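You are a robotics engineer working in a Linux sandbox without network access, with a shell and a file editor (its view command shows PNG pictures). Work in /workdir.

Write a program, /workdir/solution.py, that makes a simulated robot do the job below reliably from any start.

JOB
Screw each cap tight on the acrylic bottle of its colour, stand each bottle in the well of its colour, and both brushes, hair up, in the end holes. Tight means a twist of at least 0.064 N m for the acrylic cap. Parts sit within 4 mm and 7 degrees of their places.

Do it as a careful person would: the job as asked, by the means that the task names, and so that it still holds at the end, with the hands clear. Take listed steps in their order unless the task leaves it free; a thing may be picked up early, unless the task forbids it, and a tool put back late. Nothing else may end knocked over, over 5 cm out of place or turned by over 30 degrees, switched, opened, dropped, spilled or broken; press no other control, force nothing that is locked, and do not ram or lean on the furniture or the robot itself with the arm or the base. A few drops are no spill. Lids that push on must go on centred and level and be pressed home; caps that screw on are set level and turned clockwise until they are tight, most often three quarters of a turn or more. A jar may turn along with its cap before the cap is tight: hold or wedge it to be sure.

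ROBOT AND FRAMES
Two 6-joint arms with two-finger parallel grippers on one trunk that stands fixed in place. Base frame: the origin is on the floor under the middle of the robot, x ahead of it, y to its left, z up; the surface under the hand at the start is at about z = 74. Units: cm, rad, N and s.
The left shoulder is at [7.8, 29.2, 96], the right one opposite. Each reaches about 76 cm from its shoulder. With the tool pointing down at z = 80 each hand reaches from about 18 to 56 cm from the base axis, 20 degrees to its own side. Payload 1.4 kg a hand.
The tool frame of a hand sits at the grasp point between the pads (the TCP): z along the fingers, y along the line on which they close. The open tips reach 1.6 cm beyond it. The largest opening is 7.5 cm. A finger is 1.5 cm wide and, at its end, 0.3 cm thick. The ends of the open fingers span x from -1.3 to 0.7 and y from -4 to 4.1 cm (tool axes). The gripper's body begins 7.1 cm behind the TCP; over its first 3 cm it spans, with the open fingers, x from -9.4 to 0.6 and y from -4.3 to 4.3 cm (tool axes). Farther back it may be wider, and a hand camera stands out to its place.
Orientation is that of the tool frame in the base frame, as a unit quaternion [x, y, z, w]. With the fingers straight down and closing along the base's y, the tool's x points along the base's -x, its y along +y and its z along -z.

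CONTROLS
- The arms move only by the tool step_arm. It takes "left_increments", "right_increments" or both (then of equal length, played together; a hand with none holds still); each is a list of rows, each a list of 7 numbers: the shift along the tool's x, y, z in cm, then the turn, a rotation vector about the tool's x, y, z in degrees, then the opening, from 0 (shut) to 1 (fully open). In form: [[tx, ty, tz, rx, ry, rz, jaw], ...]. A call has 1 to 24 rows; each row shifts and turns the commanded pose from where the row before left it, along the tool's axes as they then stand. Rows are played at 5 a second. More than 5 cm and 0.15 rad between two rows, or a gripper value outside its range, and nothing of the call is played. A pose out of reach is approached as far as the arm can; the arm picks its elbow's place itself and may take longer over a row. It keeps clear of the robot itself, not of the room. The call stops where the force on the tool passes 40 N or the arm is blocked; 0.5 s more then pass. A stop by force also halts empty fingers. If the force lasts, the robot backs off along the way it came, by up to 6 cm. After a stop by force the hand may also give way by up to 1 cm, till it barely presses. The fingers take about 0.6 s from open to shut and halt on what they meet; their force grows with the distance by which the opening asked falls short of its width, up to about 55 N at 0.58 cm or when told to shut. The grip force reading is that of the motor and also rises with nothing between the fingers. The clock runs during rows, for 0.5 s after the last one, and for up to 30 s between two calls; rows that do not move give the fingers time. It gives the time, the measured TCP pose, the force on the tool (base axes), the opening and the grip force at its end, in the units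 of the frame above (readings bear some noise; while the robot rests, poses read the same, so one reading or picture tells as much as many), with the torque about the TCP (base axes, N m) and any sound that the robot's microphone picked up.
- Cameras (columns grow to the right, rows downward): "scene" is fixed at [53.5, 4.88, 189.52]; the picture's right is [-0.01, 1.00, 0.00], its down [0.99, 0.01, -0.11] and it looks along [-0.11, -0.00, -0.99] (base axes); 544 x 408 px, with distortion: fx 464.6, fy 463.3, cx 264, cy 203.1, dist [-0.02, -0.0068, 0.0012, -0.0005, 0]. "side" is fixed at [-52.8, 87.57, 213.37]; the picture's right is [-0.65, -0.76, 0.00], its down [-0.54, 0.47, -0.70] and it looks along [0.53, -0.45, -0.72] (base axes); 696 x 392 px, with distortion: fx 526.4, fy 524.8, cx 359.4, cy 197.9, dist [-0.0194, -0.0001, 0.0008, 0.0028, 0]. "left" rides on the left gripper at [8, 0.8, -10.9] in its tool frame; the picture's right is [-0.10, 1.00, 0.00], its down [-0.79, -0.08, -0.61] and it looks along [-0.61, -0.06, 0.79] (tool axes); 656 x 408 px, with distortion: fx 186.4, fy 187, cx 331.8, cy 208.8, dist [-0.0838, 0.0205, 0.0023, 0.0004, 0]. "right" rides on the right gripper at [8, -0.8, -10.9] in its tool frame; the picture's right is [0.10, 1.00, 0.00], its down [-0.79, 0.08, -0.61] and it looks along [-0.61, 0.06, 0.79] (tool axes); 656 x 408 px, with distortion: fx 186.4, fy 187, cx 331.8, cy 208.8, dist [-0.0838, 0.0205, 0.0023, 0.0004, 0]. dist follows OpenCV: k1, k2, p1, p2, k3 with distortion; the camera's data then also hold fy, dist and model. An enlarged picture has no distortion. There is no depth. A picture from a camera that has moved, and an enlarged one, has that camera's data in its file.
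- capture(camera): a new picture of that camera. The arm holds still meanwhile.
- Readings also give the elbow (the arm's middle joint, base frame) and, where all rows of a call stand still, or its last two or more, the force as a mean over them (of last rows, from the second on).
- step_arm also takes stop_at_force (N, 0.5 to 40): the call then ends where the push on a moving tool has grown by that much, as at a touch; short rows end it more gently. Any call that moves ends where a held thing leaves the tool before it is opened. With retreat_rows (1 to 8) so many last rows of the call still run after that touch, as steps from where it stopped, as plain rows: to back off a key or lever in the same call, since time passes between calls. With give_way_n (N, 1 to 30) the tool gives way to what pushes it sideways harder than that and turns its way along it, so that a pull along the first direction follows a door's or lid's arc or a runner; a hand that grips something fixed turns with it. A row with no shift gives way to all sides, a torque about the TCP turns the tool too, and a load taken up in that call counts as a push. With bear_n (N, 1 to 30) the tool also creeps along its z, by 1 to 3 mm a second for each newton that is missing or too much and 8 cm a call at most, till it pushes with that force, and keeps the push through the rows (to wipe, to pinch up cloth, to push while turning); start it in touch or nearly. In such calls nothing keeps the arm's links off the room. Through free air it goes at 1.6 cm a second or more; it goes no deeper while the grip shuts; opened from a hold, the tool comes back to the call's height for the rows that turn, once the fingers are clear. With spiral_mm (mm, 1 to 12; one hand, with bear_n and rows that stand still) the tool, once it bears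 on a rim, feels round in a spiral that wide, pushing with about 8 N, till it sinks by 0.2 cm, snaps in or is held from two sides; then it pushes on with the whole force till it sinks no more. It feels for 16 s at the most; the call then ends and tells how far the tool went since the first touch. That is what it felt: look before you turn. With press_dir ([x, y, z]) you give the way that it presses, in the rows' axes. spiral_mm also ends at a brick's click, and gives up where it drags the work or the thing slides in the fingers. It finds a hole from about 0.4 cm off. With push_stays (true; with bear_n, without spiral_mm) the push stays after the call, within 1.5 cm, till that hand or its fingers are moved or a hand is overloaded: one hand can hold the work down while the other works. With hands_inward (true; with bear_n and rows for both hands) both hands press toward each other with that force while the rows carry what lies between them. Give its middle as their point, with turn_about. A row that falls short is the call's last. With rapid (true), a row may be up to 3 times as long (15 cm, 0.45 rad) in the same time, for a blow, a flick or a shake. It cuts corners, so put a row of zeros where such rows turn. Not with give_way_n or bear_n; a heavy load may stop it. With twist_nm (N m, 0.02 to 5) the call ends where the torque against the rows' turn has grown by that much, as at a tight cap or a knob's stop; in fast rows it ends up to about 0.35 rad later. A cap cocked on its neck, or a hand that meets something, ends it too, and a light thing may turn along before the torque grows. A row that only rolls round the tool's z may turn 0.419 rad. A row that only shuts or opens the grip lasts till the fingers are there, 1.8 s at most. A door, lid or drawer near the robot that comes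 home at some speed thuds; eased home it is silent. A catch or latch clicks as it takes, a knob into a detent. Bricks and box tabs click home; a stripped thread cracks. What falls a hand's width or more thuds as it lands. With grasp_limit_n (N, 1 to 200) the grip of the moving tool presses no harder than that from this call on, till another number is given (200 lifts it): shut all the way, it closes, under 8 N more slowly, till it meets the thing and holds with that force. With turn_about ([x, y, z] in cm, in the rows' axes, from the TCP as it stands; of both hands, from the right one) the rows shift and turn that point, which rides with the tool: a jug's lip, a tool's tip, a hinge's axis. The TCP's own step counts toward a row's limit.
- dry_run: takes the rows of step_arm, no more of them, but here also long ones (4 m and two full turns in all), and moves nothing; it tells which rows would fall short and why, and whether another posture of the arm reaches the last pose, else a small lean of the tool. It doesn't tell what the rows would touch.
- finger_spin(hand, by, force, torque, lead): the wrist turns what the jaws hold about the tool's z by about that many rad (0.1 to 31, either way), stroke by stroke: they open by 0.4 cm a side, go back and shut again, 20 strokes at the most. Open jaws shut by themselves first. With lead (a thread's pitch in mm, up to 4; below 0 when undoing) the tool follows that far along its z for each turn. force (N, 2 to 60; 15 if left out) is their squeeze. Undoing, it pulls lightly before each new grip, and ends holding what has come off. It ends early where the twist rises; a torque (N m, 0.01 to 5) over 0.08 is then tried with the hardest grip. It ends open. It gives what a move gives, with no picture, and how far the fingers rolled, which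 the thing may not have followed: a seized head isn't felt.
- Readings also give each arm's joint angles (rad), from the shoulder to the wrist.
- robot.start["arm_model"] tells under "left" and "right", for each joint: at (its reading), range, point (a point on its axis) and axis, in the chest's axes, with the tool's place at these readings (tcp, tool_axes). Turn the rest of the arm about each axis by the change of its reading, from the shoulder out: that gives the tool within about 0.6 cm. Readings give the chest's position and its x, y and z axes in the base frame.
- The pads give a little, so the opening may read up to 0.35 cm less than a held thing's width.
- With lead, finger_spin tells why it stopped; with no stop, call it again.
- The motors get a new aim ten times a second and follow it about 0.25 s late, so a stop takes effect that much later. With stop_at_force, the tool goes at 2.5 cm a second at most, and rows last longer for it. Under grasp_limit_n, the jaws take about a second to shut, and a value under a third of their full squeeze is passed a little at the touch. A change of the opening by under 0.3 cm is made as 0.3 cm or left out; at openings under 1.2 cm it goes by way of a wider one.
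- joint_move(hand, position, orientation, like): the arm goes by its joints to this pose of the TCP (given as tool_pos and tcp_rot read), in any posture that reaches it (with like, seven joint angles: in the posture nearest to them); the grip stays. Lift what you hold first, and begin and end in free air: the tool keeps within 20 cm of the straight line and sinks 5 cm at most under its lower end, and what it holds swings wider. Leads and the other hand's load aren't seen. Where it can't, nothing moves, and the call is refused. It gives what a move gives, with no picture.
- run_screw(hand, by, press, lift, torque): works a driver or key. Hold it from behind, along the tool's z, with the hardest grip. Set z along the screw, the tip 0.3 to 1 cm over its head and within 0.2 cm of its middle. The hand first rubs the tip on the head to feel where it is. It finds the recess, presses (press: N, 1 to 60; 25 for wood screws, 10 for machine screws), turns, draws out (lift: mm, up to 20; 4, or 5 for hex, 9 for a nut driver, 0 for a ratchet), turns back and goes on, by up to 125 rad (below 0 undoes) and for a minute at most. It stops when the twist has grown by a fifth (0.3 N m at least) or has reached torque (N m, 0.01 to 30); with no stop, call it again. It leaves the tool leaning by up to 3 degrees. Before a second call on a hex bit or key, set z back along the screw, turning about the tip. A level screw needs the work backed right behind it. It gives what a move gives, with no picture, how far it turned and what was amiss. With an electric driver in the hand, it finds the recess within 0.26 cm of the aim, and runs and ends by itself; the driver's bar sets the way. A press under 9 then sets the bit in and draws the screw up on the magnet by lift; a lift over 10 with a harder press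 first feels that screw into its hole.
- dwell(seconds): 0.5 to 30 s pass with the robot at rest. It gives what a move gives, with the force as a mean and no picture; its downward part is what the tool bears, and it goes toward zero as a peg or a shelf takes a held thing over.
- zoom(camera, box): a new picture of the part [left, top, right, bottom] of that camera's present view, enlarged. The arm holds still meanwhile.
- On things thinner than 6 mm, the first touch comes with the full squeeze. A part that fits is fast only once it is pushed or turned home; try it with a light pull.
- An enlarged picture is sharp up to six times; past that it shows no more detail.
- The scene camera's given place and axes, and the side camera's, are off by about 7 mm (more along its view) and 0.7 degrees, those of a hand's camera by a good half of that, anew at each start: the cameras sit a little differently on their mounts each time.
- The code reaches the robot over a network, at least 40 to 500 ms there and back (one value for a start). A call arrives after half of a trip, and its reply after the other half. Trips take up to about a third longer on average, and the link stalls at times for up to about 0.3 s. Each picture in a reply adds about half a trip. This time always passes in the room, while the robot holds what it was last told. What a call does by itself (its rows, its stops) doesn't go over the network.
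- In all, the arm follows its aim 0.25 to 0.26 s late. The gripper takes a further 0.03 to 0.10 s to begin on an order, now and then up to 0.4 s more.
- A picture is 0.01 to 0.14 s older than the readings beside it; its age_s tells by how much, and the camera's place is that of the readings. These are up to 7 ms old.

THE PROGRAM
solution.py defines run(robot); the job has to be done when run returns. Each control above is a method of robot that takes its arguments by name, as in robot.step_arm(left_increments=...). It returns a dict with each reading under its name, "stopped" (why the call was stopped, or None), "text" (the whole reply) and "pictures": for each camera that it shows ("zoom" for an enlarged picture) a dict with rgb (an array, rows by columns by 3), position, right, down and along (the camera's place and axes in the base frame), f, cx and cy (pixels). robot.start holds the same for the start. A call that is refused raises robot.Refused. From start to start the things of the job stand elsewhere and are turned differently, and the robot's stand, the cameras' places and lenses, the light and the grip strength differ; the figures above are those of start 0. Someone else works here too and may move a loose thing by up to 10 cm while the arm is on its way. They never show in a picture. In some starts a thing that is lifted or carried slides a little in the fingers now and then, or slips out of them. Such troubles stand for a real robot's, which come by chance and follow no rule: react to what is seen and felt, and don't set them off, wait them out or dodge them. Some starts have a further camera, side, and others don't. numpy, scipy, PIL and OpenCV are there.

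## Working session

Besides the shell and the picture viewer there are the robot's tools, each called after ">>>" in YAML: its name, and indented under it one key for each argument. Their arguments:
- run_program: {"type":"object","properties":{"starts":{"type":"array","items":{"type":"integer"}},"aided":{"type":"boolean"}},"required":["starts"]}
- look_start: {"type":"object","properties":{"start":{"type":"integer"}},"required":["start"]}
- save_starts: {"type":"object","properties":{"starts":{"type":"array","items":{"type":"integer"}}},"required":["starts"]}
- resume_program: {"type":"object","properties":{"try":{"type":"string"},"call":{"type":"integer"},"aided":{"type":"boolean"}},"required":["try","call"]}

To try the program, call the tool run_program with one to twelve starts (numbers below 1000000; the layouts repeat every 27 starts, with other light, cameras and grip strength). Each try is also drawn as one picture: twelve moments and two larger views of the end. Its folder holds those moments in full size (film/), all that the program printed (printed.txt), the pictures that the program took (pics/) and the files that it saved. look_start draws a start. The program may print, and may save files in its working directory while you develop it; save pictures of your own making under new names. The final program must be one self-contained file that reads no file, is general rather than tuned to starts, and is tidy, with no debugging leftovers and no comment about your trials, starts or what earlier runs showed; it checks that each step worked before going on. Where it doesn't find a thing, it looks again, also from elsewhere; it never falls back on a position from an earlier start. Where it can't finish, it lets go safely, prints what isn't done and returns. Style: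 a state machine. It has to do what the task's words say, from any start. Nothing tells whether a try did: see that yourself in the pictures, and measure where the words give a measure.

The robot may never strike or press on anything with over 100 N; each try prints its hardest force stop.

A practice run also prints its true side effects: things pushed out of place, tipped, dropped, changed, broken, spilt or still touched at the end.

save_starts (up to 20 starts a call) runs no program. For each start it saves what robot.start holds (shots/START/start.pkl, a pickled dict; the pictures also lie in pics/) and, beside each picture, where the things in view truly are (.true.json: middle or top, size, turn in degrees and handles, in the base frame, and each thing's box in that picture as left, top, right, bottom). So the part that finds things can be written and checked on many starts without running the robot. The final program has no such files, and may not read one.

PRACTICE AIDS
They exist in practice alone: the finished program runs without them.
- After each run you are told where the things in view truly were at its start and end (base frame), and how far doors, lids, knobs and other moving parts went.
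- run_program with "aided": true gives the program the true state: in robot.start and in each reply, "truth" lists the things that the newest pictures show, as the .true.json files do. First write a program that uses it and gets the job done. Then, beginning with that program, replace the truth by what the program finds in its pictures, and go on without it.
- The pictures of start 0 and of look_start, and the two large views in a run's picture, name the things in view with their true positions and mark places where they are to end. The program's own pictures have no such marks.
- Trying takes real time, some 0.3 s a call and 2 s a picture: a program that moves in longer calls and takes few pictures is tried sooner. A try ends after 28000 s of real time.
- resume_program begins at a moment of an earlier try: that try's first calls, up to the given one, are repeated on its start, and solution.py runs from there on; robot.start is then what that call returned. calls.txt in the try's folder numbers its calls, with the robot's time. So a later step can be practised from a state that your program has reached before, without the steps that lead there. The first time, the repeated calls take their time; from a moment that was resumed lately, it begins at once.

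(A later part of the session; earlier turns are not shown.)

```bash
cd /workdir; ls dev; cat dev/build.sh dev/go.sh dev/harness.py dev/trace.py dev/ed.py dev/ld.py
```

```text
base.py
build.sh
cal0.pkl
ck_s0cal.pkl
ck_s6above.pkl
ck_s6cal.pkl
close0.pkl
close20.pkl
ed.py
exp1.py
exp10.py
exp11.py
exp2.py
exp3.py
exp4.py
exp5.py
exp6.py
exp7.py
exp8.py
exp9.py
fit0.py
fit1.py
fit2.py
go.sh
grid.py
harness.py
ld.py
lg.sh
lib.py
mk_close.py
mk_close2.py
mk_poses.py
mont.py
plan_all.sh
poses.pkl
survey0.pkl
survey11.pkl
survey16.pkl
survey2.pkl
survey24.pkl
survey26.pkl
survey28.pkl
survey4.pkl
survey6.pkl
survey8.pkl
t_b.py
t_b2.py
t_bar.py
t_bias.py
t_cal.py
t_chroma.py
t_dbg.py
t_drift.py
t_find.py
t_fitv.py
t_k.py
t_lock.py
t_model.py
t_model2.py
t_plan.py
t_prof.py
t_rec.py
t_refit.py
t_res.py
t_sends.py
t_stand.py
tile.py
trace.py
trace_cfg.py
truth.py
#!/bin/bash
# build.sh [extra files]: parts + extras -> solution.py ; parts -> dev/lib.py
cd /workdir
python3 - "$@" <<'P'
import sys,glob
src='\n\n\n'.join(open(f).read().strip('\n') for f in sorted(glob.glob('parts/*.py')))+'\n'
open('dev/lib.py','w').write(src)
open('solution.py','w').write(src+''.join('\n\n'+open(f).read() for f in sys.argv[1:]))
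P
python3 -m py_compile solution.py
#!/bin/bash
# go.sh "python config line(s)": build with harness; e.g. go.sh "RESUME=('019_start2',80); MODES={None:'0b'}"
cd /workdir; python3 - "$1" <<'Q'
import sys
open('dev/trace_cfg.py','w').write(open('dev/trace.py').read().replace('#CONFIG',sys.argv[1]))
Q
dev/build.sh dev/harness.py dev/trace_cfg.py
import pickle, time, traceback
np.set_printoptions(precision=2,suppress=True,linewidth=200)
_S1,_S2=SCREWING[1:3]
LOGF=open('log.txt','w')
def P(*a): print(*a,file=LOGF,flush=True)
class Counting:
    """robot wrapper that counts calls (for resume_program) """
    def __init__(s,robot,n=0): s.__dict__.update(r=robot,n=n,start=robot.start,Refused=robot.Refused,last=robot.start,t=robot.start['t'],truth=[])
    def __getattr__(s,k):
        f=getattr(s.r,k)
        def g(**kw):
            s.last=f(**kw); s.n+=1; s.t=s.last.get('t',s.t)
            if s.last.get('pictures') and s.last.get('truth') is not None: s.truth=s.last['truth']
            if s.last.get('stopped'): P('   [call %d %s stopped: %s]'%(s.n,k,s.last['stopped']))
            odd={k:v for k,v in s.last.items() if not k.startswith(('left_','right_','chest')) and 'joints allow' not in k and k not in ('stopped','text','t','pictures','truth')}
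            if odd and k!='zoom': P('   [call %d %s]'%(s.n,str(odd)[:300]))
            return s.last
        return g
def dump(path,robot,obj):
    class Pk(pickle.Pickler):
        def persistent_id(s,o):
            if o is robot: return 'robot'
            if isinstance(o,type) and globals().get(o.__name__) is o: return 'cls:'+o.__name__
            if isinstance(o,State): return 'state:'+o.name
            if isinstance(o,Shape): return next(('cls:'+k for k in ('CAP','BOTTLE','CAPPED','LOOSE','BRUSH','_S1','_S2') if globals()[k] is o),None)
        def reducer_override(s,o):
            if isinstance(o,View):
                return (object.__new__,(View,),{k:(None if k=='hidden' else v) for k,v in o.__dict__.items() if k not in ('edge_field','tint','softened','rgb')})
            return NotImplemented
    with open(path,'wb') as f: Pk(f).dump(obj)
def load_state(path,robot):
    class Up(pickle.Unpickler):
        def persistent_load(s,p): return robot if p=='robot' else State[p[6:]] if p[:6]=='state:' else globals()[p[4:]]
    return Up(open(path,'rb')).load()
RESUME=None
MODES={}
#CONFIG
_T0=time.process_time(); REC=[]
def _truth_of(thing,scene):
    """nearest true thing of that kind, in my frame"""
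    R=_R[0]; st=[t for t in R.truth if t['name']=='paint stand']
    if st: _R[1]=Stand(*st[0]['centre'][:2],np.radians(st[0]['yaw']+90))
    if _R[1] is None or scene.stand is None: return None
    name={'cap':'acrylic cap','bottle':'acrylic bottle','brush':'shader brush'}[thing.shape.name]
    ref=thing.at(4.4) if name=='acrylic bottle' else thing.middle
    C=[(scene.stand.at(_R[1].local(np.array(t['centre']))),t) for t in R.truth if t['name']==name]
    if not C: return None
    c,t=min(C,key=lambda x:norm(x[0]-ref)); return ref-c,t
def _err(thing,scene):
    x=_truth_of(thing,scene)
    return '' if x is None else 'err %s tilt %.1f/%s'%(x[0],np.degrees(thing.tilt()),x[1]['tilt'])
def _near(name,p):
    C=[t for t in _R[0].truth if t['name']==name]
    if not C or _R[1] is None: return None
    p=_R[1].at(_J[0].scene.stand.local(p)); t=min(C,key=lambda t:norm(t['centre']-p)); return t['centre'],t['yaw'],t['tilt']
_R=[None,None]; _J=[None]
def wrap(cls,name,before=None,after=None):
    f=getattr(cls,name) if isinstance(cls,type) else globals()[name]
    def g(*a,**k):
        if before: before(*a,**k)
        r=f(*a,**k)
        if after: after(r,*a,**k)
        return r
    if isinstance(cls,type): setattr(cls,name,g)
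    else: globals()[name]=g
def slim(v):
    w=object.__new__(View); w.__dict__.update({k:x for k,x in v.__dict__.items() if k not in('rgb','hidden','edge_field','tint','softened')}); return w
def _look(view,cam,points):
    view.call=_R[0].n
    if isinstance(cam,HandCamera): view.hand=(cam.arm.pose(),cam.arm.gap)
wrap(Camera,'look',after=_look)
_deep=[0]
def _fit(r,thing,views,solids,spread,rng=None,side=None,slack=0.001):
    if _J[0].state.name not in('SURVEY','VERIFY'):
        REC.append(dict(thing=replace(thing),views=[slim(v) for v in views],solids=solids,spread=spread,side=side,slack=slack,out=r.thing,share=r.fit.share(),truth=_truth_of(r.thing,_J[0].scene)))
        if slack<.01: P('      fit #%d %s L%.2f sp %.2f share %.2f n %d paint %.2f d %s %s'%(views[0].call,thing.shape.name,thing.shape.length,spread[1],r.fit.share(),r.fit.count(),r.painted,r.thing.middle-thing.middle,_err(r.thing,_J[0].scene)))
        elif r.is_absent(): P('      ABSENT #%d %s share %.2f n %d paint %.2f'%(views[0].call,thing,r.fit.share(),r.fit.count(),r.painted))
wrap(None,'fit_thing',after=_fit)
wrap(None,'fit_stand',after=lambda r,stand,view,*a: P('      stand #%d'%view.call,r and (r.origin-stand.origin,round(np.degrees(r.yaw-stand.yaw),2))))
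wrap(Arm,'settle',after=lambda r,a,q,tol,pt: P('      settle %.2f/%.2f n%d'%(a.miss(q,pt),tol,_R[0].n)))
wrap(Arm,'calibrate',after=lambda r,a,v: len(v)>=8 and P('   cal',a.name,len(v),'%.2f'%r,np.degrees(a.errors[:6]),a.errors[6:9],np.degrees(a.errors[9:14]),a.errors[14:17]))
SENDS=[]
def _send(r,a,aims,**o):
    import sys
    names=[]; f=sys._getframe()
    while f:
        if f.f_code.co_name not in('g','_send','run','<module>','_run_code'): names.append(f.f_code.co_name)
        f=f.f_back
    SENDS.append(dict(n=_R[0].n,t=_R[0].t,side=a.side,aims=np.array(aims),q=a.q,force=a.force,moment=_R[0].last[a.name+'_moment'],gap=a.gap,where=names[:5],stopped=r,errors=a.errors))
wrap(Arm,'send',after=_send)
def _glide(r,a,tcp,axes,stride=1.0,push=0.0):
    if stride==0.4: P('      down push %d: off %s F %s'%(push,a.pose()[0]-tcp,a.force))
wrap(Arm,'glide',after=_glide)
wrap(Worker,'close_on',after=lambda r,w,a,tcp,axes,th,width,f: P('      closed gap %.2f off %s'%(a.gap,a.pose()[0]-tcp)))
wrap(Worker,'inspect_load',after=lambda r,w,a,v: P('    load',a.load.middle,a.load.axis,'slid %.2f'%r))
wrap(Worker,'stroke',after=lambda r,w,a,tcp,arc,push,tw: P('    stroke %.0f of %d stopped %s'%(np.degrees(r[0]),10*len(arc)-10,r[1]),_near('acrylic cap',tcp),_near('acrylic bottle',tcp)))
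def _placed(r,w,arm,thing,goals,onto=None):
    t=onto or thing
    P('    placed',t,t.at(0),'home' if w.scene.is_home(t) else '',_near({'cap':'acrylic cap','bottle':'acrylic bottle','brush':'shader brush'}[thing.shape.name],t.middle),onto and _near('acrylic bottle',t.middle))
wrap(Worker,'place',after=_placed)
def _survey(r,job):
    for t in job.scene.things(): P('     ',t,t.shape.length,'MISSING' if t.middle is None else (t.middle,_err(t,job.scene)))
wrap(Job,'survey',after=_survey)
def _desc(t):
    tcp,ax=t.arm.pose(t.pick)
    return '%s %s cost %.2f lean %.0f held %.0f from %s -> %s %s%s'%(t.thing,t.arm.name,t.cost,np.degrees(np.arccos(-ax[2,2])),np.degrees(np.arctan2(t.held.axis[0],-t.held.axis[2])),t.thing.middle,t.goal.at(0),'LYING' if t.goal.tilt()>1 else '','ONTO' if t.onto else '')
def _state(name):
    f=getattr(Job,name)
    def g(job):
        R=_R[0]
        if name in('choose','survey') and job.scene.hues is not None: dump('ck_%d.pkl'%R.n,R,job)
        P('%s call %d t %.0f cpu %.0f'%(name.upper(),R.n,R.t,time.process_time()-_T0),_desc(job.transfer) if name=='pick' else job.subject if name=='tighten' else '')
        try: return f(job)
        except Exception as e:
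            P('  !!! %r'%e, '' if isinstance(e,Trouble) else traceback.format_exc()); raise
    setattr(Job,name,g)
for _n in 'start survey choose pick place tighten recover verify finish'.split(): _state(_n)
import os
START=int(os.getcwd().split('start')[-1].split('_')[0])
def _limit(job):
    m=MODES.get(START,MODES.get(None))
    if m is None or job.scene.hues is None: return
    sc=job.scene
    for t in sc.bottles+sc.caps+sc.brushes:
        want=('b' in m) if t.shape is BRUSH else str(t.paint) in m
        if not want: t.failures=99
    if all(sc.is_home(t) or t.failures>=MOST_FAILURES for t in sc.bottles+sc.brushes):
        if '+' in m:
            MODES[START]=None
            for t in sc.bottles+sc.caps+sc.brushes: t.failures%=99
        else: job.searches=9
wrap(Job,'choose',before=_limit)
def run(robot):
    R=_R[0]=Counting(robot,RESUME[1] if RESUME else 0)
    _J[0]=load_state('/workdir/runs/%s/ck_%d.pkl'%RESUME,R) if RESUME else Job(R)
    if RESUME: _J[0].early_views=[]
    try: _J[0].run()
    finally:
        dump('rec.pkl',R,REC); dump('sends.pkl',R,SENDS); print('calls',R.n,'t',R.t,'cpu %.0f'%(time.process_time()-_T0))
def sub(f,a,b,n=1):
    f='/workdir/'+f if not f.startswith('/') else f
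    s=open(f).read(); assert s.count(a)>=1,(f,a); assert n==0 or s.count(a)==1,('ambiguous',f,a); open(f,'w').write(s.replace(a,b))
def between(f,a,b,new):
    f='/workdir/'+f; s=open(f).read(); i=s.index(a); j=len(s) if b is None else s.index(b,i); open(f,'w').write(s[:i]+new+s[j:])
import os; os.environ["OPENBLAS_NUM_THREADS"]="1"
import sys,pickle; sys.path.insert(0,'/workdir/dev')
import lib,__main__
from lib import *
lib._S1,lib._S2=SCREWING[1:3]
from tile import tile
np.set_printoptions(precision=2,suppress=True,linewidth=200)
def unpickle(f):
    class Up(pickle.Unpickler):
        def find_class(s,m,n): return getattr(lib,n) if hasattr(lib,n) and not m.startswith('numpy') else super().find_class(m,n)
        def persistent_load(s,p): return None if p=='robot' else lib.State[p[6:]] if p[:6]=='state:' else getattr(lib,p[4:])
    return Up(open(f,"rb")).load()
import json,glob
def pic(f):
    j=json.load(open(f[:-4]+'.json')); j['rgb']=cv2.imread(f)[:,:,::-1].copy(); return j
from mont import load
from truth import truth
class FakeRobot:
    def __init__(s,st): s.start=st
def axis_of(t):
    y,k=np.radians(t['yaw']),np.radians(t['tilt']); return about(2,y)@about(0,k)@UP
def true_scene(s,T=None):
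    T=T or truth(s); r=FakeRobot(load(s%27 if s>39 else s)); arms=[Arm(r,h) for h in('left','right')]; sc=Scene(arms)
    S=[t for t in T if t['name']=='paint stand'][0]; sc.stand=Stand(*S['centre'][:2],np.radians(S['yaw']+90)); sc.lay_board()
    for name,L in (('acrylic bottle',sc.bottles[::-1]),('acrylic cap',sc.caps[::-1]),('shader brush',sc.brushes)):
        for t,th in zip([t for t in T if t['name']==name],L): th.middle=np.array(t['centre'],float); th.axis=axis_of(t)
    return sc
def draw(v,pts,col=(0,255,0),im=None,use=None):
    im=v.rgb[:,:,::-1].copy() if im is None else im
    px=v.project(pts)
    for p in (px if use is None else px[use]): cv2.circle(im,tuple(np.clip(p,-1e4,1e4).round().astype(int)),1,col,-1)
    return im
def survey(s):
    """recorded survey of start s, and the true things in its frame"""
    D=unpickle(f'/workdir/dev/survey{s}.pkl'); st=D['stand']
    for v in D['over']+D['sweep']+D['cal'][0]+D['cal'][1]:
        if v.hidden is not None: v.hidden=v.hidden.astype(np.float32)
    sc=true_scene(s); R=st.axes@sc.stand.axes.T
    for c in sc.caps:
        if c.tilt()>0.05:
            l=(c.middle-sc.board.centre)@sc.board.axes
            out=sc.board.axes@([np.sign(l[0]),0,0] if BOARD_HALF[0]-abs(l[0])<BOARD_HALF[1]-abs(l[1]) else [0,np.sign(l[1]),0])
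            t=c.tilt(); c.axis=np.cos(t)*UP+np.sin(t)*out
    for t in sc.things(): t.middle=st.at(sc.stand.local(t.middle)); t.axis=R@t.axis
    sc.stand=st; sc.lay_board()
    D['true']=sc; return D
SURVEYS=[0,2,4,6,8,11,16,24,26,28]
```

```bash
cd /workdir && cat dev/t_plan.py dev/plan_all.sh dev/lg.sh dev/t_find.py dev/t_rec.py; ls runs | tail -20
```

```text
import sys,time; sys.path.insert(0,'/workdir/dev')
from ld import *
def prep(s):
    sc=true_scene(s)
    for c in sc.caps:
        if c.tilt()>0.05:
            l=(c.middle-sc.board.centre)@sc.board.axes
            out=sc.board.axes@([np.sign(l[0]),0,0] if BOARD_HALF[0]-abs(l[0])<BOARD_HALF[1]-abs(l[1]) else [0,np.sign(l[1]),0])
            t=c.tilt(); c.axis=np.cos(t)*UP+np.sin(t)*out
    b=sc.brushes; mid=(b[0].middle+b[1].middle)/2; ax=b[0].axis
    side=np.cross(UP,ax)
    for h in (4.1,12.9):
        sc.rests.append(Solid((mid+(h-9.75)*ax)*[1,1,0]+[0,0,75.1],np.column_stack([side,ax,UP]),np.array([abs((b[0].middle-mid)@side)+1.6,.55,1.1])))
    for a in sc.arms: a.q=parking(a); a.parked=True
    return sc
def desc(t):
    tcp,ax=t.arm.pose(t.pick)
    return '%s%s %s cost %.2f lean %.0f held %.0f from %s -> %s %s'%(t.thing.shape.name,t.thing.paint,t.arm.name[0],t.cost,np.degrees(np.arccos(-ax[2,2])),np.degrees(np.arctan2(t.held.axis[0],-t.held.axis[2])),t.thing.middle,t.goal.at(0),'LYING' if t.goal.tilt()>1 else '')
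def commit(t):
    print('    ',desc(t)); t.thing.middle,t.thing.axis=t.goal.middle,t.goal.axis
def cap_step(sc,p):
    b,c=sc.bottles[p],sc.caps[p]
    def turnable(bb): return bb.tilt()<.1 and any(turning_arc(sc,a,bb,[b,c]) is not None for a in sc.arms)
    if not turnable(b): return next_transfer(sc,b,c.middle,suits=turnable),None
    if c.is_askew(): return next_transfer(sc,c,b.middle,suits=lambda p:True),None
    g=c.put(b.at(CAP_SET)); return next_transfer(sc,c,b.middle,g),g
if __name__=='__main__':
  for s in map(int,sys.argv[1:]):
    t0=time.time(); sc=prep(s); print('== start',s,sc.stand.origin,np.degrees(sc.stand.yaw))
    for it in range(30):
        todo=[p for p in range(5) if sc.bottles[p].shape is BOTTLE]
        if not todo: break
        for p in todo:
            t,g=cap_step(sc,p)
            if t: break
            print('     skip',p,sc.caps[p].middle,sc.caps[p].tilt()>.1,sc.bottles[p].middle)
        else:
            g=None; t=make_room(sc,sc.caps[todo[0]]); print('     make room')
            if not t: print('NONE'); break
        commit(t)
        if t.goal is g: b=sc.bottles[p]; foot=b.at(0); b.shape=CAPPED; b.middle=b.put(foot).middle
    for b,f in list(zip(sc.bottles,sc.stand.wells()))+list(zip(sc.brushes,sc.stand.holes())):
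        g=b.put(f)
        for k in range(4):
            t=next_transfer(sc,b,f,g)
            if not t: print('NONE',b.shape.name,b.middle); break
            commit(t)
            if t.goal is g: break
    print('   time %.1f'%(time.time()-t0))
cd /workdir; dev/build.sh; (python3 dev/t_plan.py $(seq 0 13) > /tmp/plan1.txt & python3 dev/t_plan.py $(seq 14 26) > /tmp/plan2.txt; wait); cat /tmp/plan1.txt /tmp/plan2.txt > /tmp/plan.txt; grep -c cost /tmp/plan.txt; awk '/==/{s=$3} /NONE|skip|LYING/{print s,$0} /time/{t=t" "$2} END{print t}' /tmp/plan.txt | uniq
#!/bin/bash
# lg.sh run [from-call [to-call]] : compact log
awk -v a=${2:-0} -v b=${3:-99999} '/^[A-Z]+ call/{on=($3>=a && $3<b)} on' /workdir/runs/$1/log.txt | grep -v "^      the \|^      a brush\|^   cal " | cut -c1-${W:-170}
import sys,time; sys.path.insert(0,'/workdir/dev')
from ld import *
verbose='-v' in sys.argv
_bs=lib.best_sighting
def bs(scene,shapes,point,views,rng,o):
    r=_bs(scene,shapes,point,views,rng,o)
    if verbose: print('   cand',point,None if r is None else (r.thing.shape.name,r.thing.middle,r.thing.axis,'%.2f'%r.fit.share(),r.fit.count(),'%.2f'%r.painted,r.tint,paint_of(scene,r.tint)))
    return r
lib.best_sighting=bs
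_fr=lib.fit_resting
def fr(thing,views,*a):
    r=_fr(thing,views,*a)
    if '-vv' in sys.argv: print('        ',thing.shape.name,thing.middle,thing.axis,'->',r.thing.middle,r.thing.axis,'%.2f %.2f m%.2f'%(r.fit.share(),r.painted,r.merit()),r.fit.matched,r.fit.shown,len(views))
    return r
lib.fit_resting=fr
for s in [int(a) for a in sys.argv[1:] if a[0]!='-'] or SURVEYS:
    D=survey(s); S=D['S']; T=D['true']; sc=Scene(S.arms); sc.stand=D['stand']; sc.lay_board(); t0=time.time()
    views=D['sweep']+D['cal'][0]+D['cal'][1]+([] if '-n' in sys.argv else D['over'])
    sc.hues=sc.stand.hues(D['cal'][0]+D['cal'][1])
    search(sc,views,np.random.default_rng(0),False)
    out=[]
    for a,b in zip(sc.bottles+sc.caps+sorted(sc.brushes,key=lambda b:1e9 if b.middle is None else sc.stand.local(b.middle)[0]),T.bottles+T.caps+T.brushes):
        out.append('MISS(%s%s)'%(b.shape.name,b.paint) if a.middle is None else '%.2f/%d'%(norm(a.middle-b.middle),np.degrees(abs(a.tilt()-b.tilt()) if b.shape is CAP else angle_between(a.axis,b.axis))))
    print(s,' '.join(out),'t%.0f'%(time.time()-t0),np.degrees(np.arctan2(*sc.hues.T[::-1])).round())
import sys; sys.path.insert(0,'/workdir/dev')
from ld import *
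def finger_mask(view):
    (tcp,axes),gap=view.hand
    mask=np.zeros(view.rgb.shape[:2],np.uint8)
    finger=np.array([(x,gap/2+y,z+0.05) for z,back,thick in FINGER for x in (back-0.1,FINGER_FRONT+0.1) for y in (-0.05,thick+0.15)])
    palm=np.stack(grid([-9.6,0.8],[-6,6],[-5.6,-8]),1)
    for part in (finger,finger*[1,-1,1],palm):
        cv2.fillConvexPoly(mask,cv2.convexHull(np.clip(view.project(tcp+part@axes.T),-2e4,2e4).astype(np.int32)),1)
    return mask.astype(np.float32)
_IDX={}
def picfile(run,v):
    if run not in _IDX: _IDX[run]=[(f[:-5]+'.png',json.load(open(f))) for f in sorted(glob.glob('/workdir/runs/%s/pics/*_zoom.json'%run))]
    return min(_IDX[run],key=lambda e:norm(e[1]['position']-v.stated_place)+10*norm(e[1]['along']-v.stated_axes[:,2])+abs(e[1]['f']-v.focal[0])+abs(e[1]['cx']-v.centre[0])+abs(e[1]['cy']-v.centre[1]))[0]
def hydrate(run,v):
    v.rgb=cv2.imread(picfile(run,v))[:,:,::-1].copy(); v.hidden=finger_mask(v) if hasattr(v,'hand') else None
    return v
def records(run): return unpickle('/workdir/runs/%s/rec.pkl'%run)
def show(v,th,solids=(),size=420,dots=True):
    p,t,u=th.shape.outline(th.middle,th.axis,v.place); px,n=project_edges(v,p,t)
    u=u&v.shows(px,4)&in_sight(p,v.place,solids); off,found=nearest_edges(v.softened,px,n,2.5)
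    allp=v.project(p); c=(allp.min(0)+allp.max(0))/2; r=np.ptp(allp,axis=0).max()*.58
    M=np.array([[size/2/r,0,size/2-c[0]*size/2/r],[0,size/2/r,size/2-c[1]*size/2/r]])
    out=cv2.warpAffine(np.clip(v.rgb[:,:,::-1]*1.3,0,255).astype(np.uint8),M,(size,size),flags=cv2.INTER_CUBIC)
    if dots:
      for x,ok in zip(px[u],(found&(np.abs(off)<1.3))[u]): cv2.circle(out,tuple((M@np.append(x,1)).round().astype(int).clip(-999,999)),1 if ok else 2,(0,255,0) if ok else (0,0,255),-1)
    return out
if __name__=='__main__':
    run=sys.argv[1]; R=records(run); ims=[];labs=[]
    for c in map(int,sys.argv[2:]):
        rs=[r for r in R if r['views'][0].call==c and r['slack']<.01]
        for name in sorted({r['thing'].shape.name for r in rs}):
            r=max([r for r in rs if r['thing'].shape.name==name],key=lambda r:r['share']); v=hydrate(run,r['views'][0])
            ims.append(show(v,r['out'],r['solids'])); labs.append('%d %.2f %.0fpx/cm'%(c,r['share'],v.scale_at(r['out'].middle)))
    tile(ims,4,'view/a.png',labs)
015_start0
016_start0
017_start0
018_start11
018_start16
018_start2
018_start21
018_start24
018_start26
018_start28
018_start4
018_start6
018_start8
019_start2
020_start1
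020_start13
020_start2
020_start26
020_start5
020_start9
```

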